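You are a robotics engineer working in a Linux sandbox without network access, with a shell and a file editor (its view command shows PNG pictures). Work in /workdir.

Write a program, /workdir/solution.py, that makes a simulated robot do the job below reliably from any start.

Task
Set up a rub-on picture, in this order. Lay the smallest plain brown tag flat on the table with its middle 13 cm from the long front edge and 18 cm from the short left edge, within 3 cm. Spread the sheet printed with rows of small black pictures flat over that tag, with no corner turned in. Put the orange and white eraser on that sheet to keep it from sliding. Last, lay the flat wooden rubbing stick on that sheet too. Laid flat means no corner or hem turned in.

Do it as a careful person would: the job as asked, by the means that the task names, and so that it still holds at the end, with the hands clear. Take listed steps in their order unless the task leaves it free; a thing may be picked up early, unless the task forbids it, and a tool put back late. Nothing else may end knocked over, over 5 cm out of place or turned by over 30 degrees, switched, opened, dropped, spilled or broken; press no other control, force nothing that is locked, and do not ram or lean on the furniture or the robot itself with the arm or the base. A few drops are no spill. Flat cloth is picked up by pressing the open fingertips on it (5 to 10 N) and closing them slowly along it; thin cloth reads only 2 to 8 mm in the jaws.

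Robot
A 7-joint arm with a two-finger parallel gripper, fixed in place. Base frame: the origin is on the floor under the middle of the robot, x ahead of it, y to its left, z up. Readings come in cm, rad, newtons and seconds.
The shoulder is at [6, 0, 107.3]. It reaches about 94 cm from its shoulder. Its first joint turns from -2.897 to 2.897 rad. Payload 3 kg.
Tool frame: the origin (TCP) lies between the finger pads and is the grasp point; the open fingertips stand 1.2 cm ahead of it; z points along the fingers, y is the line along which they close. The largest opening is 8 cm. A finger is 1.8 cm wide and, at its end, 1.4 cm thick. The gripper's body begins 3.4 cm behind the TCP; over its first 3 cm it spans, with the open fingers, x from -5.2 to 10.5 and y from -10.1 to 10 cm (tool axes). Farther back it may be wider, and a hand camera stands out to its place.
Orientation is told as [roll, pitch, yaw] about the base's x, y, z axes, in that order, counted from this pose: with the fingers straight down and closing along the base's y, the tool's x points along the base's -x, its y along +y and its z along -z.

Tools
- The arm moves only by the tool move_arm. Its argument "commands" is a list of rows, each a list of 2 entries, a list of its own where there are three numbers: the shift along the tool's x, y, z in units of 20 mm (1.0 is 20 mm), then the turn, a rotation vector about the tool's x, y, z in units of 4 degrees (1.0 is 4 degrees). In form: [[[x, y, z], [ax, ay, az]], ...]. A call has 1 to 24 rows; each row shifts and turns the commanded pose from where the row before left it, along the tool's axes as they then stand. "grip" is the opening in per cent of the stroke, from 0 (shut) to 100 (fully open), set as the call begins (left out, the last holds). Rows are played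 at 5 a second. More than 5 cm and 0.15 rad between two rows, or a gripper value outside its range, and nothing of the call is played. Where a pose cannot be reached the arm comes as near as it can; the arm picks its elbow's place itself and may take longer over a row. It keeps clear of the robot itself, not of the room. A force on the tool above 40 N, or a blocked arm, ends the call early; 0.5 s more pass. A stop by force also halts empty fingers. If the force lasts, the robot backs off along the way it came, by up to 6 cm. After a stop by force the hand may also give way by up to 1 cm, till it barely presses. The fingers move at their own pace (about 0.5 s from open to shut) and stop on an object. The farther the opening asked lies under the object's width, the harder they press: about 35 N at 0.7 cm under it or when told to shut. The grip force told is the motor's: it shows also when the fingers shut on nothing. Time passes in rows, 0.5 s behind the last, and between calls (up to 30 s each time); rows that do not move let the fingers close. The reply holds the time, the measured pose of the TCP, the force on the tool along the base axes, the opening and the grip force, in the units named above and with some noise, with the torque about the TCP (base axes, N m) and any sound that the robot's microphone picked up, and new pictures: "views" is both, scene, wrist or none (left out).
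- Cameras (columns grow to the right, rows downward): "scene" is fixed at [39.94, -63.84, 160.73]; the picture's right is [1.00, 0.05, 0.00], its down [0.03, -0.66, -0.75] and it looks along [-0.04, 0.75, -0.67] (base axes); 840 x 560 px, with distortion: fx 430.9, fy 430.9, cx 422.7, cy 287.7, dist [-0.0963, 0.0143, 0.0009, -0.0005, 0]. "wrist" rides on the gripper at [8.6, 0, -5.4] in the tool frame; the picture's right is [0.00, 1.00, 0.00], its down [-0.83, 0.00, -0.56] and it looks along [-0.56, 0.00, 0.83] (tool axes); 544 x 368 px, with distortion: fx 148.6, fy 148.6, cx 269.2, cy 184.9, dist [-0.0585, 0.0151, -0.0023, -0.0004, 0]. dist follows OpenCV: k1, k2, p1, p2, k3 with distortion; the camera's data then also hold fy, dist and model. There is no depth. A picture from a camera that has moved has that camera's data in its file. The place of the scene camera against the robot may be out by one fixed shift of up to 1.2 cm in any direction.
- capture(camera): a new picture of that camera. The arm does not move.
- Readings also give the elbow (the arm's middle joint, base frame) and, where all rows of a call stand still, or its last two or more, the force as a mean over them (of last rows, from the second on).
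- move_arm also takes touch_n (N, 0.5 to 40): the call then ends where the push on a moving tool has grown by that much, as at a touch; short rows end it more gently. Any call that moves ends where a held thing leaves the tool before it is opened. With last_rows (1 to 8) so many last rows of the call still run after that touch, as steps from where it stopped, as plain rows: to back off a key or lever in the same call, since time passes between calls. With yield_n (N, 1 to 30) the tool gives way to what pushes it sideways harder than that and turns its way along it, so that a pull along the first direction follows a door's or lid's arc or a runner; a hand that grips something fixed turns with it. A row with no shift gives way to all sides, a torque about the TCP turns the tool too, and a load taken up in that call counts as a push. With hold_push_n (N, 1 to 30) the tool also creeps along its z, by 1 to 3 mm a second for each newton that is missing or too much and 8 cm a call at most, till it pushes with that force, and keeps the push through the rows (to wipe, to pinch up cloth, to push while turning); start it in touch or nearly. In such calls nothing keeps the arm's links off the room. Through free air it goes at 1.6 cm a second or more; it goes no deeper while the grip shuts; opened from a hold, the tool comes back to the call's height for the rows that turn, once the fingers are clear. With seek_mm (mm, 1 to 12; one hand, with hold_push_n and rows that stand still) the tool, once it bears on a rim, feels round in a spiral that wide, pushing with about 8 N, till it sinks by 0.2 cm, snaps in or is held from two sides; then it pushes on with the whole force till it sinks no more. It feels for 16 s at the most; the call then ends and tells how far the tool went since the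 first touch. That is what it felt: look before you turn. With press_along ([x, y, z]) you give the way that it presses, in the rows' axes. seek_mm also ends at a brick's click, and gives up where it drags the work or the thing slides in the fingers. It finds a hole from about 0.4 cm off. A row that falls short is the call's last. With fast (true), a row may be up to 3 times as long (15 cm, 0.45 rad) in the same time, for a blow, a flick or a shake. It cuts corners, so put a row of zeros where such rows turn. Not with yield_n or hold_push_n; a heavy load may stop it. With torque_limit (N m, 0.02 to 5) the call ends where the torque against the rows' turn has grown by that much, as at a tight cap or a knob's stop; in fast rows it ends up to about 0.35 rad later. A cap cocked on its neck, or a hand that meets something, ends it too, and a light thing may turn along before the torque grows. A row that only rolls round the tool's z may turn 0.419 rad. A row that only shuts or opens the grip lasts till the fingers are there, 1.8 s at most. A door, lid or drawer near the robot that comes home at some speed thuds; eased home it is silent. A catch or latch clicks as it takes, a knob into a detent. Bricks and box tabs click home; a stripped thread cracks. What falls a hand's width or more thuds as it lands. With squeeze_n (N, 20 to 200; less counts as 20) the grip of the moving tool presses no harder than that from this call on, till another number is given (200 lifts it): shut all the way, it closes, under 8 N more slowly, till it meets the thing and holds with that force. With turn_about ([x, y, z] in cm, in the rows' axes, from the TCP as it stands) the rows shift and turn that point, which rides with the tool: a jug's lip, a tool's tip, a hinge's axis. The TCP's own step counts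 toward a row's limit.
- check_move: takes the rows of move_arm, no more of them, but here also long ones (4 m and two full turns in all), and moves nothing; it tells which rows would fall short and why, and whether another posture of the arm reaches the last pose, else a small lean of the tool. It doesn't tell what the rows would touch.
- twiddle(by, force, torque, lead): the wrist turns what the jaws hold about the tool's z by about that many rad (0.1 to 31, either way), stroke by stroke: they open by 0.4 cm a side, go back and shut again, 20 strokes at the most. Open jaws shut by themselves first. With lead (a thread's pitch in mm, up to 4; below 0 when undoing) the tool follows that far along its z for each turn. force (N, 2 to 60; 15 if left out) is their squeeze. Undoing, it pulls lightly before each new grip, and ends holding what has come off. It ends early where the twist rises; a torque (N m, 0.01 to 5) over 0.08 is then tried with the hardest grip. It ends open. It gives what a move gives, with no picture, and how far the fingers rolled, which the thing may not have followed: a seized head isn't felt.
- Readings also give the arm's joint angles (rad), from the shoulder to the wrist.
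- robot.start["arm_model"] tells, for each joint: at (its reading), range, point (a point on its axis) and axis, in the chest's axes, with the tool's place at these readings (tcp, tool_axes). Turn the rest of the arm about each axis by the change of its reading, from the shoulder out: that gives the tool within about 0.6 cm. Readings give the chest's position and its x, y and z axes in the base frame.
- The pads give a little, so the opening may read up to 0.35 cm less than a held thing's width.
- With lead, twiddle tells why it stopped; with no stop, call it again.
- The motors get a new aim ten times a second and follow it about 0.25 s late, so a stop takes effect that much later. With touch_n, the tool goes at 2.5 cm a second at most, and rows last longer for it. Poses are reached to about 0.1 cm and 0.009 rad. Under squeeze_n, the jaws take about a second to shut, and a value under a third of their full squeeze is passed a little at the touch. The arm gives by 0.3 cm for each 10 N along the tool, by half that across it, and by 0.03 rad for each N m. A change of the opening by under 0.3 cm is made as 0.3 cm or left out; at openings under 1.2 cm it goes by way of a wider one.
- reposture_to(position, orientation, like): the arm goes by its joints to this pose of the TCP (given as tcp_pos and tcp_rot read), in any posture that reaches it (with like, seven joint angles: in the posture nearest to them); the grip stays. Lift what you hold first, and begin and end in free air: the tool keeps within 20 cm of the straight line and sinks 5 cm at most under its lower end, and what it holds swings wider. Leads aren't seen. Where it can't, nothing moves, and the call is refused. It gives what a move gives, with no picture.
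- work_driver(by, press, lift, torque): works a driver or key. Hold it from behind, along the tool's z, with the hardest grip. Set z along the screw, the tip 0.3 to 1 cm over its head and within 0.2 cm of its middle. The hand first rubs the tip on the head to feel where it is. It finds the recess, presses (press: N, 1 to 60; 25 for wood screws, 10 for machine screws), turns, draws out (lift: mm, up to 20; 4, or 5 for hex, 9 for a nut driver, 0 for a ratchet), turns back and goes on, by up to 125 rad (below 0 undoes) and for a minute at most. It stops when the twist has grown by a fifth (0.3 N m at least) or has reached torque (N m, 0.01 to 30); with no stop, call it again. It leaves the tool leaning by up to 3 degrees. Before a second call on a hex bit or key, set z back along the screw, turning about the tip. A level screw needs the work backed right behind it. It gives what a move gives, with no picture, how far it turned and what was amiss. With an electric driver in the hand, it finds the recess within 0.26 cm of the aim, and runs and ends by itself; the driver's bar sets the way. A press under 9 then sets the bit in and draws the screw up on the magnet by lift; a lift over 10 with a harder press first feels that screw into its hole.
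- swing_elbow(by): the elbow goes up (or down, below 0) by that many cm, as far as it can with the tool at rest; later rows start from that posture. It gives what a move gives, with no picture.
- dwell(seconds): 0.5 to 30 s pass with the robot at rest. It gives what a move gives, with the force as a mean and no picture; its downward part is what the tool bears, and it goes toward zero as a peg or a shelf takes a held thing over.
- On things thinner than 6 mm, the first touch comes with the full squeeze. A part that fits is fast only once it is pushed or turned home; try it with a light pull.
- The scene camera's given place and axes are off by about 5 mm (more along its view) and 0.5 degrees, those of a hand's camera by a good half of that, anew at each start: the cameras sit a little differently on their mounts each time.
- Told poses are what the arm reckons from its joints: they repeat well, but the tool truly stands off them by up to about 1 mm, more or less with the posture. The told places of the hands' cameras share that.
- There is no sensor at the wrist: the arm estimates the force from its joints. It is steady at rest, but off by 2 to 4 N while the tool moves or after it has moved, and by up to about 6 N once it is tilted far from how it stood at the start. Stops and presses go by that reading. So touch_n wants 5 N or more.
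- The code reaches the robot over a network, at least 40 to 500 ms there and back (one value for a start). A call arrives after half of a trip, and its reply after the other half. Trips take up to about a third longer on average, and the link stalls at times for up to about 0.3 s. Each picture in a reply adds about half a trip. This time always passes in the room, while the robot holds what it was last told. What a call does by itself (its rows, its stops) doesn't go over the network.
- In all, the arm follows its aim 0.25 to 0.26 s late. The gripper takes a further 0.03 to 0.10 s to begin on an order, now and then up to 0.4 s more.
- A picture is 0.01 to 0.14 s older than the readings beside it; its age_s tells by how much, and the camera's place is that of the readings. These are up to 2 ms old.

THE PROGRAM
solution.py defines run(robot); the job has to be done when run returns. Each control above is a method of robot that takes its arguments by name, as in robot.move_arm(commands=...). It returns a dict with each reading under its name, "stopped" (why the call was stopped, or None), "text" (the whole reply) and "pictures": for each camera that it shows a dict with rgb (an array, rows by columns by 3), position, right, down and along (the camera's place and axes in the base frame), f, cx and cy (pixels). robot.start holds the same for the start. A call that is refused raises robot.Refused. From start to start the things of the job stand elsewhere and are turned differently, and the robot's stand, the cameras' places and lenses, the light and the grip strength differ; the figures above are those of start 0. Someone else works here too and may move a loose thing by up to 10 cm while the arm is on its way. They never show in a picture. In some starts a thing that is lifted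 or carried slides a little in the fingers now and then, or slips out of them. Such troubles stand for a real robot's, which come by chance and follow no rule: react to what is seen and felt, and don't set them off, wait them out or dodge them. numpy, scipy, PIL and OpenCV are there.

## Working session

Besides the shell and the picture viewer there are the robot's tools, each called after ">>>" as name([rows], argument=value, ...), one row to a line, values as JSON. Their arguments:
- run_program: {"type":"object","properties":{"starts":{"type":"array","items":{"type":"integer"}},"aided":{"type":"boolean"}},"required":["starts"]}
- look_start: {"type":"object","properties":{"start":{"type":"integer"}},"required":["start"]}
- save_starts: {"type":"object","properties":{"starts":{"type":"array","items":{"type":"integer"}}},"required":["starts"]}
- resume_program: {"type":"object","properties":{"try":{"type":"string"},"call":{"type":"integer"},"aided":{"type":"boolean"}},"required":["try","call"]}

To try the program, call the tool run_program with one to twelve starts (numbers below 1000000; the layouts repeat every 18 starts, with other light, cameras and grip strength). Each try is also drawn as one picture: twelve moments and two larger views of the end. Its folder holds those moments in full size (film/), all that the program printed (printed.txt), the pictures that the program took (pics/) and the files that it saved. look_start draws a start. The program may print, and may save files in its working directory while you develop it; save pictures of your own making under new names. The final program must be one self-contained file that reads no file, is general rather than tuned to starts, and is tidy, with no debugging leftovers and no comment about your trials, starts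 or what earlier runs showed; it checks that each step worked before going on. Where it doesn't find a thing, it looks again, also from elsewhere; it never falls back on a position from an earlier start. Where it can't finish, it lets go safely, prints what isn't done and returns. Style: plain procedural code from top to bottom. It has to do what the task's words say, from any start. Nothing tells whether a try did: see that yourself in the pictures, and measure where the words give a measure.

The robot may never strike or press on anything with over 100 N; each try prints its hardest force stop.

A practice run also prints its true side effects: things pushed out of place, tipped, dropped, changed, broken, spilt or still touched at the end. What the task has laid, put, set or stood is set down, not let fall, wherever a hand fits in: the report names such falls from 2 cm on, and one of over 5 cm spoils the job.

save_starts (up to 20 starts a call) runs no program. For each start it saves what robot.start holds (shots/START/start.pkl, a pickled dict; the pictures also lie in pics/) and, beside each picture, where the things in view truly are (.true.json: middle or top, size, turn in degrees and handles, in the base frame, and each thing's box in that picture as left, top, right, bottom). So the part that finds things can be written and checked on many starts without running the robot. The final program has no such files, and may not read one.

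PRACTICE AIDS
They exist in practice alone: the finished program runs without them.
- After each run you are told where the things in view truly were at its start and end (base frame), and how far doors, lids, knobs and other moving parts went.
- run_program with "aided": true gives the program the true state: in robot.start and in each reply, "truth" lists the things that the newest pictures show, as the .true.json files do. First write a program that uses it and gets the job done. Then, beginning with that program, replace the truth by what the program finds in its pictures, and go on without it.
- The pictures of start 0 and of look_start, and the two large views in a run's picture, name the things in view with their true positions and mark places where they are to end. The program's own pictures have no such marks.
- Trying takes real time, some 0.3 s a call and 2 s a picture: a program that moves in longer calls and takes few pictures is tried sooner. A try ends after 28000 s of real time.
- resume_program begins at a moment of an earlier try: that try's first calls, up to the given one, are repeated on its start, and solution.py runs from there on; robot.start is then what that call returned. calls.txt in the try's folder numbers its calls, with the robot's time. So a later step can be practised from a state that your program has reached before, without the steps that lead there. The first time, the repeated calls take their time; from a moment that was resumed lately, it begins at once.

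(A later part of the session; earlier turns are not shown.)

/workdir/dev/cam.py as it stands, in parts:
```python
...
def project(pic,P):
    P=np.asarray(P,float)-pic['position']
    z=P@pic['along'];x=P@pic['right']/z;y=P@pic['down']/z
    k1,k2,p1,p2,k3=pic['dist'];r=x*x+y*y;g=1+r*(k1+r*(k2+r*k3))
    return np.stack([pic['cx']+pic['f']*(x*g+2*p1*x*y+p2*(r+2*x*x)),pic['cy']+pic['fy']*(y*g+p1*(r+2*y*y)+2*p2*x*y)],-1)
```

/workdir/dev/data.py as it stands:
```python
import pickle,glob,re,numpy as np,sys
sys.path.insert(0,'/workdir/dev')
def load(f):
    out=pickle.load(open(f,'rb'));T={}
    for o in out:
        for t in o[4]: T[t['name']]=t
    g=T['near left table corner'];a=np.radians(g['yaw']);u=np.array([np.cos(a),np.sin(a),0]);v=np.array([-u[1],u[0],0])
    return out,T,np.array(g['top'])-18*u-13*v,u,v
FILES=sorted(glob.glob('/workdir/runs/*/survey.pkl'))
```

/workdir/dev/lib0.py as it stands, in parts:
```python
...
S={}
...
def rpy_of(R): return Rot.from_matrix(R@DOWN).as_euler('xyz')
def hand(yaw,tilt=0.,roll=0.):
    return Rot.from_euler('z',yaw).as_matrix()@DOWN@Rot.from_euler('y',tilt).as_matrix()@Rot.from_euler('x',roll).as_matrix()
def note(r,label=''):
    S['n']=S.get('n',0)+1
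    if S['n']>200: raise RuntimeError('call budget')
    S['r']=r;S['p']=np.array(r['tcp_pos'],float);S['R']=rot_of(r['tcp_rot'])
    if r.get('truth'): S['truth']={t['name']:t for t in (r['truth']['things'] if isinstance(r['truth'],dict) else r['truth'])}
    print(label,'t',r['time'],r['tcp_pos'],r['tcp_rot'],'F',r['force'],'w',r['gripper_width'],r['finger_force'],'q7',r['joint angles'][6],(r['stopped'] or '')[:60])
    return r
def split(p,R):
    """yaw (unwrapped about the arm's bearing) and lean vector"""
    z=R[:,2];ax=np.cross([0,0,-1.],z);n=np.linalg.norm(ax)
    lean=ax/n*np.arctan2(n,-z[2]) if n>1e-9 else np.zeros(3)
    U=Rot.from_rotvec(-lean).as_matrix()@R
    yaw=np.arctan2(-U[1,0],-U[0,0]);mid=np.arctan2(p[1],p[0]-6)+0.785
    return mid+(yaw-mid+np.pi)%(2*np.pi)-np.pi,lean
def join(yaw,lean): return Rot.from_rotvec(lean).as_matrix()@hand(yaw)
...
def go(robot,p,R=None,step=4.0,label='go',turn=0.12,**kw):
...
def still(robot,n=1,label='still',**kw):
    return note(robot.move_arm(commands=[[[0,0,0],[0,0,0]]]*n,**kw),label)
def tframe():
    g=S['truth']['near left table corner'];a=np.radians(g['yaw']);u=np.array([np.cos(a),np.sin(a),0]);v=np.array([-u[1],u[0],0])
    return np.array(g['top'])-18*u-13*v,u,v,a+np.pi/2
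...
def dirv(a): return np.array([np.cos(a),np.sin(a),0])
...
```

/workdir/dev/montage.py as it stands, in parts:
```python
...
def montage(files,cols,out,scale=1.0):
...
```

View /workdir/dev/m.png

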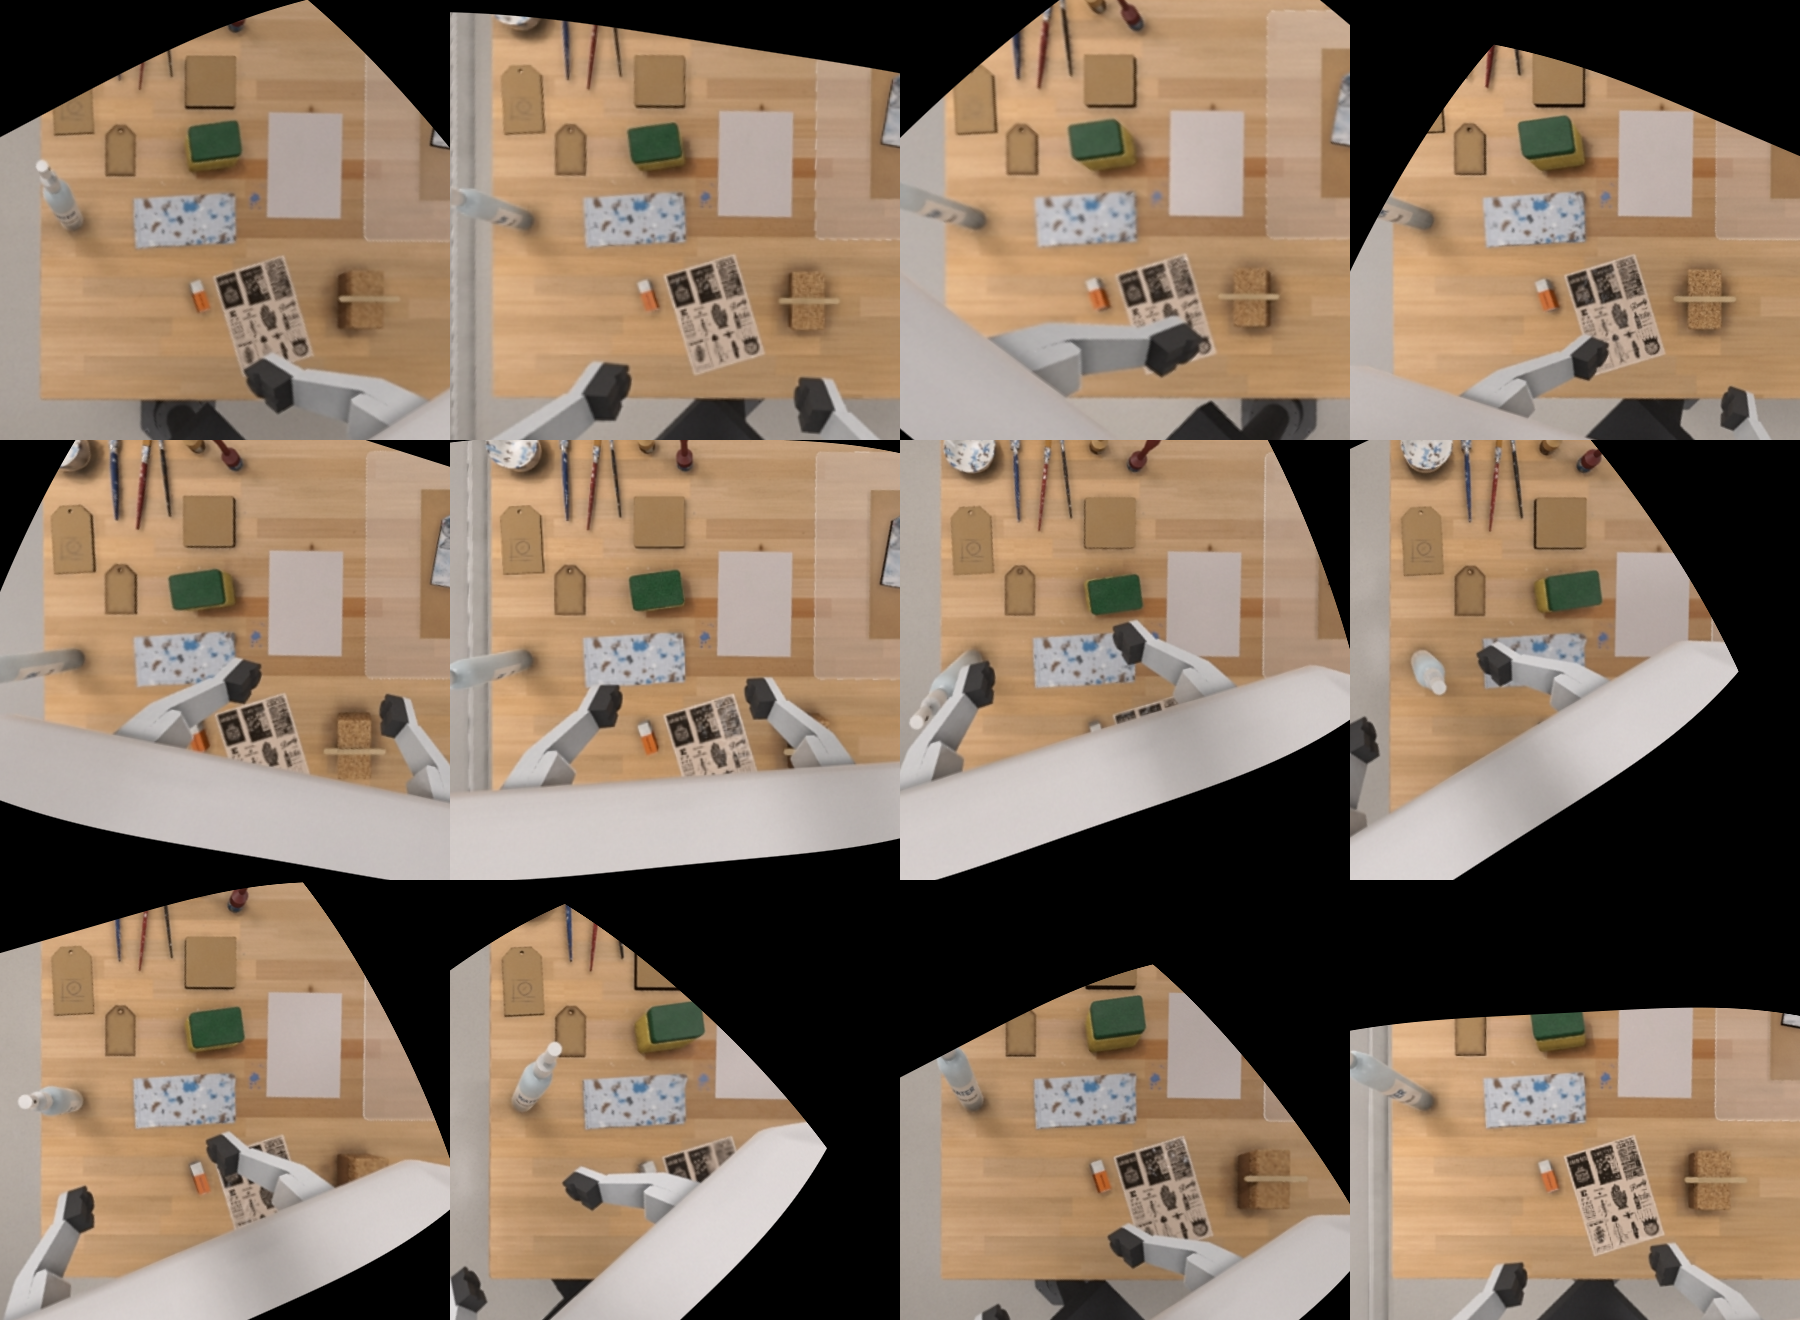

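```bash
cd /workdir; cat > dev/e8.py <<'E'
def fly(robot,p,R,out):
    az=np.arctan2(p[1],p[0]-6);yaw,_=split(p,R)
    note(robot.reposture_to(position=p.tolist(),orientation=rpy_of(R).tolist(),like=[az,.2,0,1.8,0,1.0,az-yaw]))
    r=still(robot,1,views='wrist')
    out.append((r['pictures']['wrist'],S['p'],S['R'],r['gripper_width'],r['truth'],r['joint angles'],r['time']))
def peer(robot,cam,out):
    az=np.arctan2(cam[1],cam[0]-6)
    R=join(az+np.pi-.1,np.cross(-Z,dirv(az))*np.radians(30))
    p=cam-R@np.array([8.6,0,-5.4])
    r=np.hypot(p[0]-6,p[1]);p=p+dirv(az)*(np.clip(r,42,82)-r)
    fly(robot,p,R,out)
def run(robot):
    note(robot.start,'start');S['frame']=tframe()
    C,u,v,yv=tframe()
    out=[(robot.start['pictures']['wrist'],S['p'],S['R'],8.0,robot.start['truth'],robot.start['joint angles'],0)]
    z=S['p'][2]+10
    for az in np.radians((80,45,10)):
        fly(robot,np.array([6,0,z])+46*dirv(az),hand(az),out)
    for a,b in((64,20),(58,44),(36,44),(19,54),(0,44),(19,32),(-2,22),(20,14),(44,20)):
        peer(robot,C+a*u+b*v+32*Z,out)
    pickle.dump(out,open('survey.pkl','wb'))
    T={}
    for o in out: T.update({t['name']:t for t in o[4]})
    out=[]
    for name in('eraser','wooden rubbing stick','rub-on transfer sheet','small tag'):
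        t=T[name];c=np.array(t['centre']);az=np.arctan2(c[1],c[0]-6);far=np.hypot(c[0]-6,c[1])
        a=np.radians(t.get('yaw',60))+(np.pi/2 if name=='small tag' else 0)
        if np.cos(a-az-.3)<0: a+=np.pi
        R=hand(a)
        if far>72: R=join(a+np.pi,np.cross(-Z,dirv(az))*np.radians(30))
        top=c.copy();top[2]=112;top-=dirv(az)*max(0,far-83)
        fly(robot,top,R,[])
        for h in((16,) if name=='small tag' else (9,3.5)):
            top[2]=c[2]+h
            r=go(robot,top,R,views='wrist')
            out.append((r['pictures']['wrist'],S['p'],S['R'],r['gripper_width'],r['truth'],r['joint angles'],r['time'],name))
        top[2]=112;go(robot,top,R)
    pickle.dump(out,open('close.pkl','wb'))
E
cat dev/lib0.py dev/e8.py | sed 's/^    print(label.*$/    pass/' > solution.py
```

```text
(no output)
```

>>> run_program(starts=[19,21,22,26,30,32,33,34], aided=true)

```text
start 19: the program ran to its end; ended at 66 s after 43 calls; force stops 0; side effects: none; picture: runs/010_start19/film.png
truly, at the start (base frame, cm): small tag middle [35.3, 69.9, 90.1], turned -45.0 degrees; near left table corner top [14.1, 45.3, 90.0], turned -45.0 degrees; rub-on transfer sheet middle [36.1, 29.0, 90.0], its own corners [[24.6, 23.2, 90.1], [37.7, 16.3, 90.0], [47.5, 34.8, 90.0], [34.4, 41.7, 90.1]], 100% lying open; eraser middle [51.9, 44.5, 90.6], turned -72.0 degrees; wooden rubbing stick middle [50.9, 18.4, 93.1], turned -45.0 degrees; cotton rag middle [38.1, 53.6, 90.1], its own corners [[27.3, 56.7, 90.1], [42.2, 43.5, 90.1], [42.6, 43.7, 90.3], [27.6, 56.6, 90.3]], 53% lying open; sanding block middle [50.9, 18.4, 91.5], turned 45.0 degrees; mister button middle [22.2, 69.7, 103.4], slid to -0.0 (shut 0.0, open 0.7); sponge middle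 [51.2, 59.8, 91.6]; water mister middle [22.2, 69.7, 96.0], turned -45.0 degrees; white backing paper middle [63.2, 44.7, 90.0], its own corners [[50.5, 42.6, 90.0], [60.9, 32.1, 90.0], [75.9, 46.8, 90.0], [65.6, 57.3, 90.0]], 100% lying open
truly, at the end (base frame, cm): small tag middle [35.3, 69.9, 90.1], turned -45.0 degrees; near left table corner top [14.1, 45.3, 90.0], turned -45.0 degrees; rub-on transfer sheet middle [36.1, 29.0, 90.0], its own corners [[24.6, 23.2, 90.1], [37.7, 16.3, 90.0], [47.5, 34.8, 90.0], [34.4, 41.7, 90.1]], 100% lying open; eraser middle [51.9, 44.5, 90.6], turned -72.0 degrees; mister button middle [22.2, 69.7, 103.4], slid to -0.0 (shut 0.0, open 0.7); water mister middle [22.2, 69.7, 96.0], turned -45.0 degrees; cotton rag middle [38.1, 53.6, 90.1], its own corners [[27.3, 56.7, 90.1], [42.2, 43.5, 90.1], [42.6, 43.7, 90.3], [27.6, 56.6, 90.3]], 53% lying open; blank tag middle [39.2, 86.6, 90.1], turned -42.0 degrees; sponge middle [51.2, 59.8, 91.6]; square board middle [61.1, 69.7, 90.3], turned -45.0 degrees; medium brush middle [57.2, 84.3, 90.4], turned 39.0 degrees; wide brush middle [54.6, 89.4, 90.5], turned 48.0 degrees; narrow brush middle [62.1, 83.1, 90.4], turned 52.0 degrees; mixing dish middle [51.6, 98.3, 91.3], turned -45.0 degrees; beige felt dauber middle [70.2, 82.3, 93.5], turned -45.0 degrees; red felt dauber middle [73.0, 74.5, 93.5], turned -45.0 degrees
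truly, parts that move: mister button slides from 0 (shut) to 7 (open) mm: -0 at the start, -0 to -0 on the way, -0 at the end

start 21: the program ran to its end; ended at 72 s after 43 calls; force stops 0; side effects: none; picture: runs/010_start21/film.png
truly, at the start (base frame, cm): small tag middle [41.2, 81.1, 90.1], turned -45.0 degrees; near left table corner top [14.1, 52.3, 90.0], turned -45.0 degrees; rub-on transfer sheet middle [36.0, 36.1, 90.0], its own corners [[24.6, 30.3, 90.1], [37.7, 23.3, 90.0], [47.5, 41.9, 90.0], [34.4, 48.8, 90.1]], 100% lying open; eraser middle [52.9, 54.6, 90.6], turned -176.0 degrees; wooden rubbing stick middle [50.9, 25.5, 93.1], turned -45.0 degrees; mister button middle [22.2, 76.7, 103.4], slid to -0.0 (shut 0.0, open 0.7); cotton rag middle [38.1, 60.7, 90.1], its own corners [[27.3, 63.8, 90.1], [42.2, 50.6, 90.1], [42.6, 50.8, 90.3], [27.6, 63.7, 90.3]], 53% lying open; water mister middle [22.2, 76.7, 96.0], turned -45.0 degrees; sanding block middle [50.9, 25.5, 91.5], turned 45.0 degrees
truly, at the end (base frame, cm): small tag middle [41.2, 81.1, 90.1], turned -45.0 degrees; rub-on transfer sheet middle [36.0, 36.1, 90.0], its own corners [[24.6, 30.3, 90.1], [37.7, 23.3, 90.0], [47.5, 41.9, 90.0], [34.4, 48.8, 90.1]], 100% lying open; eraser middle [52.9, 54.6, 90.6], turned -176.0 degrees; wooden rubbing stick middle [50.9, 25.5, 93.1], turned -45.0 degrees; mister button middle [22.2, 76.7, 103.4], slid to -0.0 (shut 0.0, open 0.7); water mister middle [22.2, 76.7, 96.0], turned -45.0 degrees; sponge middle [51.2, 66.8, 91.6]; cotton rag middle [38.1, 60.7, 90.1], its own corners [[27.3, 63.8, 90.1], [42.2, 50.6, 90.1], [42.6, 50.8, 90.3], [27.6, 63.7, 90.3]], 53% lying open; blank tag middle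 [39.2, 93.7, 90.1], turned -42.0 degrees; square board middle [61.1, 76.7, 90.3], turned -45.0 degrees; medium brush middle [57.2, 91.4, 90.4], turned 39.0 degrees; wide brush middle [54.6, 96.5, 90.5], turned 48.0 degrees; narrow brush middle [62.1, 90.2, 90.4], turned 52.0 degrees; mixing dish middle [51.6, 105.4, 91.3], turned -45.0 degrees; beige felt dauber middle [70.2, 89.3, 93.5], turned -45.0 degrees; red felt dauber middle [73.0, 81.6, 93.5], turned -45.0 degrees
truly, parts that move: mister button slides from 0 (shut) to 7 (open) mm: -0 at the start, -0 to -0 on the way, -0 at the end

start 22: the program ran to its end; ended at 80 s after 43 calls; force stops 0; side effects: none; picture: runs/010_start22/film.png
truly, at the start (base frame, cm): small tag middle [41.0, 75.9, 90.1], turned -45.0 degrees; near left table corner top [21.2, 52.3, 90.0], turned -45.0 degrees; rub-on transfer sheet middle [43.1, 36.1, 90.0], its own corners [[31.7, 30.3, 90.1], [44.7, 23.3, 90.0], [54.6, 41.9, 90.0], [41.5, 48.8, 90.1]], 100% lying open; eraser middle [41.4, 54.0, 90.6], turned -49.0 degrees; wooden rubbing stick middle [58.0, 25.5, 93.1], turned -45.0 degrees; mister button middle [29.3, 76.7, 103.4], slid to -0.0 (shut 0.0, open 0.7); water mister middle [29.3, 76.7, 96.0], turned -45.0 degrees
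truly, at the end (base frame, cm): small tag middle [41.0, 75.9, 90.1], turned -45.0 degrees; rub-on transfer sheet middle [43.1, 36.1, 90.0], its own corners [[31.7, 30.3, 90.1], [44.7, 23.3, 90.0], [54.6, 41.9, 90.0], [41.5, 48.8, 90.1]], 100% lying open; eraser middle [41.4, 54.0, 90.6], turned -49.0 degrees; wooden rubbing stick middle [58.0, 25.5, 93.1], turned -45.0 degrees; mister button middle [29.3, 76.7, 103.4], slid to -0.0 (shut 0.0, open 0.7); water mister middle [29.3, 76.7, 96.0], turned -45.0 degrees; cotton rag middle [45.2, 60.7, 90.1], its own corners [[34.4, 63.7, 90.1], [49.3, 50.5, 90.1], [49.7, 50.8, 90.3], [34.7, 63.7, 90.3]], 53% lying open; sponge middle [58.3, 66.8, 91.6]; blank tag middle [46.3, 93.7, 90.1], turned -42.0 degrees; square board middle [68.2, 76.7, 90.3], turned -45.0 degrees; medium brush middle [64.3, 91.4, 90.4], turned 39.0 degrees; wide brush middle [61.7, 96.5, 90.5], turned 48.0 degrees; narrow brush middle [69.2, 90.1, 90.4], turned 52.0 degrees; mixing dish middle [58.7, 105.4, 91.3], turned -45.0 degrees; beige felt dauber middle [77.3, 89.3, 93.5], turned -45.0 degrees; white backing paper middle [70.3, 51.7, 90.0], its own corners [[57.6, 49.7, 90.0], [68.0, 39.1, 90.0], [83.0, 53.8, 90.0], [72.7, 64.4, 90.0]], 100% lying open
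truly, parts that move: mister button slides from 0 (shut) to 7 (open) mm: -0 at the start, -0 to -0 on the way, -0 at the end

start 26: the program ran to its end; ended at 66 s after 43 calls; force stops 0; side effects: none; picture: runs/010_start26/film.png
truly, at the start (base frame, cm): small tag middle [23.5, 66.5, 90.1], turned -45.0 degrees; near left table corner top [14.1, 52.3, 90.0], turned -45.0 degrees; rub-on transfer sheet middle [36.0, 36.1, 90.0], its own corners [[24.6, 30.3, 90.1], [37.7, 23.3, 90.0], [47.5, 41.9, 90.0], [34.4, 48.8, 90.1]], 100% lying open; eraser middle [61.4, 62.5, 90.6], turned 163.0 degrees; wooden rubbing stick middle [50.9, 25.5, 93.1], turned -45.0 degrees; mister button middle [22.2, 76.7, 103.4], slid to -0.0 (shut 0.0, open 0.7); cotton rag middle [38.1, 60.7, 90.1], its own corners [[27.3, 63.8, 90.1], [42.2, 50.6, 90.1], [42.6, 50.8, 90.3], [27.6, 63.7, 90.3]], 53% lying open; water mister middle [22.2, 76.7, 96.0], turned -45.0 degrees
truly, at the end (base frame, cm): small tag middle [23.5, 66.5, 90.1], turned -45.0 degrees; near left table corner top [14.1, 52.3, 90.0], turned -45.0 degrees; rub-on transfer sheet middle [36.0, 36.1, 90.0], its own corners [[24.6, 30.3, 90.1], [37.7, 23.3, 90.0], [47.5, 41.9, 90.0], [34.4, 48.8, 90.1]], 100% lying open; eraser middle [61.4, 62.5, 90.6], turned 163.0 degrees; wooden rubbing stick middle [50.9, 25.5, 93.1], turned -45.0 degrees; mister button middle [22.2, 76.7, 103.4], slid to -0.0 (shut 0.0, open 0.7); water mister middle [22.2, 76.7, 96.0], turned -45.0 degrees; cotton rag middle [38.1, 60.7, 90.1], its own corners [[27.3, 63.8, 90.1], [42.2, 50.6, 90.1], [42.6, 50.8, 90.3], [27.6, 63.7, 90.3]], 53% lying open; sponge middle [51.2, 66.8, 91.6]; blank tag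 middle [39.2, 93.7, 90.1], turned -42.0 degrees; square board middle [61.1, 76.7, 90.3], turned -45.0 degrees
truly, parts that move: mister button slides from 0 (shut) to 7 (open) mm: -0 at the start, -0 to -0 on the way, -0 at the end

start 30: the program ran to its end; ended at 70 s after 43 calls; force stops 0; side effects: none; picture: runs/010_start30/film.png
truly, at the start (base frame, cm): small tag middle [33.9, 76.5, 90.1], turned -45.0 degrees; near left table corner top [17.7, 55.9, 90.0], turned -45.0 degrees; rub-on transfer sheet middle [39.6, 39.6, 90.0], its own corners [[28.1, 33.8, 90.1], [41.2, 26.9, 90.0], [51.0, 45.4, 90.0], [38.0, 52.4, 90.1]], 100% lying open; eraser middle [60.1, 38.1, 90.6], turned -110.0 degrees; wooden rubbing stick middle [54.4, 29.0, 93.1], turned -45.0 degrees
truly, at the end (base frame, cm): small tag middle [33.9, 76.5, 90.1], turned -45.0 degrees; near left table corner top [17.7, 55.9, 90.0], turned -45.0 degrees; rub-on transfer sheet middle [39.6, 39.6, 90.0], its own corners [[28.1, 33.8, 90.1], [41.2, 26.9, 90.0], [51.0, 45.4, 90.0], [38.0, 52.4, 90.1]], 100% lying open; mister button middle [25.8, 80.3, 103.4], slid to -0.0 (shut 0.0, open 0.7); water mister middle [25.8, 80.3, 96.0], turned -45.0 degrees; cotton rag middle [41.6, 64.2, 90.1], its own corners [[30.8, 67.3, 90.1], [45.7, 54.1, 90.1], [46.2, 54.4, 90.3], [31.1, 67.3, 90.3]], 53% lying open; sponge middle [54.8, 70.4, 91.6]; blank tag middle [42.7, 97.2, 90.1], turned -42.0 degrees; square board middle [64.7, 80.3, 90.3], turned -45.0 degrees; medium brush middle [60.7, 94.9, 90.4], turned 39.0 degrees; wide brush middle [58.1, 100.0, 90.5], turned 48.0 degrees; narrow brush middle [65.6, 93.7, 90.4], turned 52.0 degrees; mixing dish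 middle [55.1, 108.9, 91.3], turned -45.0 degrees; white backing paper middle [66.8, 55.3, 90.0], its own corners [[54.1, 53.2, 90.0], [64.4, 42.7, 90.0], [79.5, 57.4, 90.0], [69.1, 68.0, 90.0]], 100% lying open
truly, parts that move: mister button slides from 0 (shut) to 7 (open) mm: -0 at the start, -0 to -0 on the way, -0 at the end

start 32: the program ran to its end; ended at 75 s after 43 calls; force stops 0; side effects: none; picture: runs/010_start32/film.png
truly, at the start (base frame, cm): small tag middle [31.5, 83.7, 90.1], turned -45.0 degrees; near left table corner top [14.1, 59.4, 90.0], turned -45.0 degrees; rub-on transfer sheet middle [36.1, 43.1, 90.0], its own corners [[24.6, 37.3, 90.1], [37.7, 30.4, 90.0], [47.5, 48.9, 90.0], [34.5, 55.9, 90.1]], 100% lying open; eraser middle [56.7, 41.3, 90.6], turned -162.0 degrees; wooden rubbing stick middle [50.9, 32.5, 93.1], turned -45.0 degrees; mister button middle [22.3, 83.8, 103.4], slid to -0.0 (shut 0.0, open 0.7); water mister middle [22.3, 83.8, 96.0], turned -45.0 degrees
truly, at the end (base frame, cm): small tag middle [31.5, 83.7, 90.1], turned -45.0 degrees; near left table corner top [14.1, 59.4, 90.0], turned -45.0 degrees; rub-on transfer sheet middle [36.1, 43.1, 90.0], its own corners [[24.6, 37.3, 90.1], [37.7, 30.4, 90.0], [47.5, 48.9, 90.0], [34.5, 55.9, 90.1]], 100% lying open; eraser middle [56.7, 41.3, 90.6], turned -162.0 degrees; wooden rubbing stick middle [50.9, 32.5, 93.1], turned -45.0 degrees; mister button middle [22.3, 83.8, 103.4], slid to -0.0 (shut 0.0, open 0.7); water mister middle [22.3, 83.8, 96.0], turned -45.0 degrees; cotton rag middle [38.1, 67.7, 90.1], its own corners [[27.3, 70.8, 90.1], [42.2, 57.6, 90.1], [42.6, 57.9, 90.3], [27.6, 70.8, 90.3]],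 53% lying open; sponge middle [51.3, 73.9, 91.6]; blank tag middle [39.2, 100.8, 90.1], turned -42.0 degrees; square board middle [61.2, 83.8, 90.3], turned -45.0 degrees; medium brush middle [57.2, 98.4, 90.4], turned 39.0 degrees; wide brush middle [54.6, 103.5, 90.5], turned 48.0 degrees; narrow brush middle [62.1, 97.2, 90.4], turned 52.0 degrees; mixing dish middle [51.6, 112.4, 91.3], turned -45.0 degrees; white backing paper middle [63.3, 58.8, 90.0], its own corners [[50.6, 56.8, 90.0], [60.9, 46.2, 90.0], [76.0, 60.9, 90.0], [65.6, 71.5, 90.0]], 100% lying open
truly, parts that move: mister button slides from 0 (shut) to 7 (open) mm: -0 at the start, -0 to -0 on the way, -0 at the end

start 33: the program ran to its end; ended at 69 s after 43 calls; force stops 0; side effects: none; picture: runs/010_start33/film.png
truly, at the start (base frame, cm): small tag middle [82.4, 28.9, 90.1], turned -90.0 degrees; near left table corner top [47.0, 27.0, 90.0], turned -90.0 degrees; rub-on transfer sheet middle [51.0, 0.0, 90.0], its own corners [[38.8, 4.0, 90.1], [43.1, -10.1, 90.0], [63.2, -4.0, 90.0], [58.9, 10.1, 90.1]], 100% lying open; eraser middle [66.8, -12.5, 90.6], turned -149.0 degrees; wooden rubbing stick middle [54.0, -18.0, 93.1], turned -90.0 degrees; mister button middle [70.0, 38.5, 103.4], slid to -0.0 (shut 0.0, open 0.7); cotton rag middle [69.8, 16.0, 90.1], its own corners [[64.4, 25.8, 90.1], [65.6, 5.9, 90.1], [66.1, 5.8, 90.3], [64.6, 25.5, 90.3]], 53% lying open; water mister middle [70.0, 38.5, 96.0], turned -90.0 degrees
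truly, at the end (base frame, cm): small tag middle [82.4, 28.9, 90.1], turned -90.0 degrees; near left table corner top [47.0, 27.0, 90.0], turned -90.0 degrees; rub-on transfer sheet middle [51.0, 0.0, 90.0], its own corners [[38.8, 4.0, 90.1], [43.1, -10.1, 90.0], [63.2, -4.0, 90.0], [58.9, 10.1, 90.1]], 100% lying open; eraser middle [66.8, -12.5, 90.6], turned -149.0 degrees; wooden rubbing stick middle [54.0, -18.0, 93.1], turned -90.0 degrees; mister button middle [70.0, 38.5, 103.4], slid to -0.0 (shut 0.0, open 0.7); water mister middle [70.0, 38.5, 96.0], turned -90.0 degrees; blank tag middle [94.0, 38.5, 90.1], turned -87.0 degrees; sponge middle [83.5, 11.0, 91.6]; cotton rag middle [69.8, 16.0, 90.1], its own corners [[64.4, 25.8, 90.1], [65.6, 5.9, 90.1], [66.1, 5.8, 90.3], [64.6, 25.5, 90.3]], 53% lying open; square board middle [97.5, 11.0, 90.3], turned -90.0 degrees; medium brush middle [105.0, 24.1, 90.4], turned -6.0 degrees; wide brush middle [106.9, 29.6, 90.5], turned 3.0 degrees; narrow brush middle [107.6, 19.8, 90.4], turned 7.0 degrees; mixing dish middle [111.0, 38.0, 91.3], turned -90.0 degrees; beige felt dauber middle [112.8, 13.5, 93.5], turned -90.0 degrees
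truly, parts that move: mister button slides from 0 (shut) to 7 (open) mm: -0 at the start, -0 to -0 on the way, -0 at the end

start 34: the program ran to its end; ended at 68 s after 43 calls; force stops 0; side effects: none; picture: runs/010_start34/film.png
truly, at the start (base frame, cm): small tag middle [42.1, 85.1, 90.1], turned -45.0 degrees; near left table corner top [14.1, 52.3, 90.0], turned -45.0 degrees; rub-on transfer sheet middle [36.1, 36.1, 90.0], its own corners [[24.6, 30.3, 90.1], [37.7, 23.3, 90.0], [47.5, 41.9, 90.0], [34.5, 48.8, 90.1]], 100% lying open; eraser middle [28.6, 52.4, 90.6], turned 75.0 degrees; wooden rubbing stick middle [50.9, 25.5, 93.1], turned -45.0 degrees; mister button middle [22.3, 76.7, 103.4], slid to -0.0 (shut 0.0, open 0.7); cotton rag middle [38.1, 60.7, 90.1], its own corners [[27.3, 63.7, 90.1], [42.2, 50.5, 90.1], [42.6, 50.8, 90.3], [27.6, 63.7, 90.3]], 53% lying open; water mister middle [22.3, 76.7, 96.0], turned -45.0 degrees; sponge middle [51.3, 66.8, 91.6]
truly, at the end (base frame, cm): small tag middle [42.1, 85.1, 90.1], turned -45.0 degrees; rub-on transfer sheet middle [36.1, 36.1, 90.0], its own corners [[24.6, 30.3, 90.1], [37.7, 23.3, 90.0], [47.5, 41.9, 90.0], [34.5, 48.8, 90.1]], 100% lying open; eraser middle [21.5, 57.0, 90.6], turned 83.0 degrees; wooden rubbing stick middle [50.9, 25.5, 93.1], turned -45.0 degrees; mister button middle [22.3, 76.7, 103.4], slid to -0.0 (shut 0.0, open 0.7); water mister middle [22.3, 76.7, 96.0], turned -45.0 degrees; sponge middle [51.3, 66.8, 91.6]; cotton rag middle [38.1, 60.7, 90.1], its own corners [[27.3, 63.7, 90.1], [42.2, 50.5, 90.1], [42.6, 50.8, 90.3], [27.6, 63.7, 90.3]], 53% lying open; blank tag middle [39.2, 93.7, 90.1], turned -42.0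 degrees; square board middle [61.2, 76.7, 90.3], turned -45.0 degrees; medium brush middle [57.2, 91.4, 90.4], turned 39.0 degrees; wide brush middle [54.6, 96.5, 90.5], turned 48.0 degrees; narrow brush middle [62.1, 90.1, 90.4], turned 52.0 degrees; mixing dish middle [51.6, 105.4, 91.3], turned -45.0 degrees; beige felt dauber middle [70.2, 89.3, 93.5], turned -45.0 degrees; red felt dauber middle [73.0, 81.5, 93.5], turned -45.0 degrees
truly, parts that move: mister button slides from 0 (shut) to 7 (open) mm: -0 at the start, -0 to -0 on the way, -0 at the end
```

```bash
cd /workdir; python3 - <<'E'
import sys;sys.path.insert(0,'/workdir/dev')
from data import *;from cam import *;from montage import montage
np.set_printoptions(precision=2,suppress=True,linewidth=200)
ims=[]
for f in FILES:
    out,T,C,u,v=load(f)
    pic=out[-1][0] if '010' in f else out[2][0]
    pic2=out[6][0]
    def col(pic,p,r=.3):
        g=np.array([[x,y,0] for x in np.linspace(-r,r,7) for y in np.linspace(-r,r,7)])+p
        uv=np.round(project(pic,g)).astype(int)
        c=np.log(np.median(pic['rgb'][uv[:,1].clip(0,367),uv[:,0].clip(0,543)],0)+4.);return np.array([c.mean(),c[0]-c[1],c[1]-c[2]])
    w=col(pic,C+35*u+28*v,1.5);w2=col(pic2,C+24*u+48*v,1.5)
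    e=T['eraser'];d=np.array([np.cos(np.radians(e['yaw'])),np.sin(np.radians(e['yaw'])),0]);ec=np.array(e['centre'])+[0,0,.6]
    print(f[18:25],'wood',w,w2-w,'tag',col(pic2,np.array(T['small tag']['centre']),1)-w2,'stick',col(pic,C+63*u+20*v+[0,0,3.2],.2)-w,'cork',col(pic,C+63*u+23*v+[0,0,3],1)-w,'er',col(pic,ec+d*2.3)-w,col(pic,ec-d*2.3)-w,'paper',col(pic2,C+53*u+50*v,2)-w2)
    if '010' in f:
        cl=pickle.load(open(f.replace('survey','close'),'rb'))
        ims+=[c[0]['rgb'][:300,100:440,::-1] for c in (cl[0],cl[1],cl[2],cl[3],cl[4],cl[6])]
        if f[-13:-11] in('19','34'):print([np.round(o[5],1).tolist() for o in out[1:]+cl])
montage(ims[:12]+ims[-18:],6,'/workdir/dev/m.png',.9)
E
```

```text
start11 wood [5.05 0.2  0.31] [ 0.03 -0.03 -0.08] tag [-0.21  0.02  0.09] stick [-0.03 -0.06 -0.06] cork [-0.2   0.03  0.05] er [ 0.32 -0.22 -0.31] [-0.29  0.31  0.21] paper [ 0.18 -0.15 -0.24]
start13 wood [5.06 0.24 0.35] [ 0.07 -0.04 -0.08] tag [-0.2   0.03  0.09] stick [ 0.04 -0.07 -0.09] cork [-0.19  0.03  0.04] er [ 0.26 -0.21 -0.32] [-0.4   0.37  0.27] paper [ 0.2  -0.14 -0.25]
start5/ wood [5.   0.27 0.36] [ 0.02 -0.03 -0.1 ] tag [-0.24  0.03  0.1 ] stick [ 0.02 -0.08 -0.12] cork [-0.24  0.03  0.02] er [ 0.17 -0.21 -0.32] [-0.23  0.22  0.04] paper [ 0.17 -0.15 -0.24]
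start7/ wood [4.96 0.25 0.36] [ 0.1  -0.03 -0.09] tag [-0.22  0.02  0.11] stick [-0.03 -0.07 -0.07] cork [-0.22  0.03  0.04] er [ 0.33 -0.21 -0.32] [-0.21  0.26  0.13] paper [ 0.15 -0.14 -0.24]
start19 wood [5.07 0.27 0.38] [-0.04 -0.04 -0.08] tag [-0.24  0.03  0.09] stick [ 0.03 -0.08 -0.09] cork [-0.19  0.03  0.02] er [ 0.28 -0.22 -0.32] [-0.31  0.34  0.39] paper [ 0.18 -0.15 -0.25]
[[1.3, -0.3, 0.0, 2.0, 0.0, 1.5, -0.0], [0.8, -0.3, 0.0, 2.0, 0.0, 1.5, -0.0], [0.2, -0.3, 0.0, 2.0, 0.0, 1.5, 0.0], [0.8, -0.7, -0.5, 2.7, -0.5, 0.6, -2.6], [0.5, 0.1, 0.1, 2.0, -0.0, 0.5, -3.0], [0.6, 0.0, 0.3, 2.1, -0.0, 0.5, -3.0], [1.0, 0.5, 0.1, 1.5, -0.1, 0.7, -3.0], [1.1, 0.4, 0.3, 1.5, -0.2, 0.7, -2.9], [1.6, -0.2, -0.4, 2.3, -0.2, 0.5, -2.9], [1.8, -0.1, -0.2, 2.2, -0.1, 0.5, -3.0], [1.6, -0.7, -0.3, 2.7, -0.4, 0.6, -2.8], [1.1, -0.7, -0.3, 2.7, -0.3, 0.6, -2.8], [0.8, 0.3, 0.0, 1.8, -0.0, 1.0, -1.1], [0.7, 0.4, 0.0, 1.8, -0.0, 0.9, -1.1], [0.4, -0.1, 0.0, 2.4, 0.0, 0.9, 1.2], [0.4, -0.0, 0.0, 2.4, 0.0, 0.8, 1.2], [0.7, -0.3, 0.0, 2.6, 0.0, 0.8, -0.3], [0.7, -0.2, 0.0, 2.6, 0.0, 0.6, -0.3], [0.9, 0.5, 0.3, 1.7, -0.2, 0.5, -2.6]]
start21 wood [4.99 0.22 0.32] [ 0.12 -0.03 -0.09] tag [-0.23  0.03  0.09] stick [ 0.01 -0.06 -0.06] cork [-0.13  0.03  0.01] er [ 0.34 -0.21 -0.31] [-0.25  0.32  0.28] paper [ 0.21 -0.14 -0.24]
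start22 wood [5.   0.22 0.31] [ 0.2  -0.02 -0.08] tag [-0.22  0.02  0.11] stick [ 0.04 -0.07 -0.06] cork [-0.16  0.04  0.05] er [ 0.35 -0.2  -0.3 ] [-0.08  0.26  0.06] paper [ 0.12 -0.15 -0.22]
start26 wood [5.16 0.22 0.34] [-0.06 -0.03 -0.08] tag [-0.21  0.02  0.09] stick [ 0.04 -0.08 -0.08] cork [-0.16  0.02  0.03] er [ 0.32 -0.21 -0.31] [-0.26  0.3   0.22] paper [ 0.18 -0.15 -0.23]
start30 wood [4.97 0.27 0.32] [ 0.06 -0.03 -0.08] tag [-0.23  0.03  0.09] stick [ 0.03 -0.07 -0.08] cork [-0.2   0.03  0.04] er [ 0.22 -0.21 -0.3 ] [-0.44  0.41  0.36] paper [ 0.17 -0.15 -0.23]
start32 wood [4.96 0.26 0.35] [ 0.14 -0.04 -0.08] tag [-0.21  0.02  0.1 ] stick [ 0.03 -0.08 -0.08] cork [-0.17  0.02  0.04] er [ 0.29 -0.21 -0.31] [-0.23  0.28  0.18] paper [ 0.18 -0.14 -0.25]
start33 wood [4.95 0.27 0.36] [ 0.02 -0.03 -0.09] tag [-0.22  0.03  0.1 ] stick [ 0.03 -0.09 -0.06] cork [-0.17  0.03  0.02] er [ 0.31 -0.21 -0.31] [-0.33  0.35  0.35] paper [ 0.18 -0.15 -0.25]
start34 wood [4.92 0.25 0.37] [ 0.07 -0.03 -0.09] tag [-0.21  0.01  0.1 ] stick [ 0.01 -0.09 -0.06] cork [-0.19  0.02  0.04] er [ 0.34 -0.22 -0.31] [-0.12  0.24  0.1 ] paper [ 0.14 -0.16 -0.24]
[[1.3, -0.3, 0.0, 1.8, 0.0, 1.7, -0.0], [0.8, -0.3, 0.0, 1.8, 0.0, 1.7, -0.0], [0.2, -0.3, 0.0, 1.8, -0.0, 1.7, 0.0], [0.7, -0.5, -0.2, 2.6, -0.2, 0.5, -2.9], [0.3, 0.2, 0.4, 1.9, -0.1, 0.6, -2.9], [0.6, 0.2, 0.4, 1.8, -0.2, 0.6, -2.9], [1.1, 0.6, 0.1, 1.2, -0.1, 0.8, -3.0], [1.3, 0.6, 0.1, 1.2, -0.1, 0.8, -3.0], [1.2, 0.0, 0.1, 2.1, -0.0, 0.5, -3.0], [1.3, 0.1, 0.3, 1.9, -0.1, 0.6, -3.0], [1.6, -0.5, -0.2, 2.6, -0.2, 0.5, -2.9], [1.4, -0.6, -0.5, 2.6, -0.5, 0.6, -2.7], [1.2, 0.2, -0.0, 2.1, -0.0, 0.9, -0.1], [1.2, 0.2, 0.0, 2.1, 0.0, 0.8, -0.2], [0.6, -0.0, -0.1, 2.2, 0.0, 0.9, -1.8], [0.6, 0.0, -0.1, 2.3, 0.0, 0.8, -1.8], [0.8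, -0.1, 0.0, 2.4, 0.0, 0.8, -0.2], [0.8, -0.0, 0.1, 2.5, -0.0, 0.7, -0.2], [1.1, 0.7, 0.1, 1.3, -0.1, 0.7, -2.7]]
```

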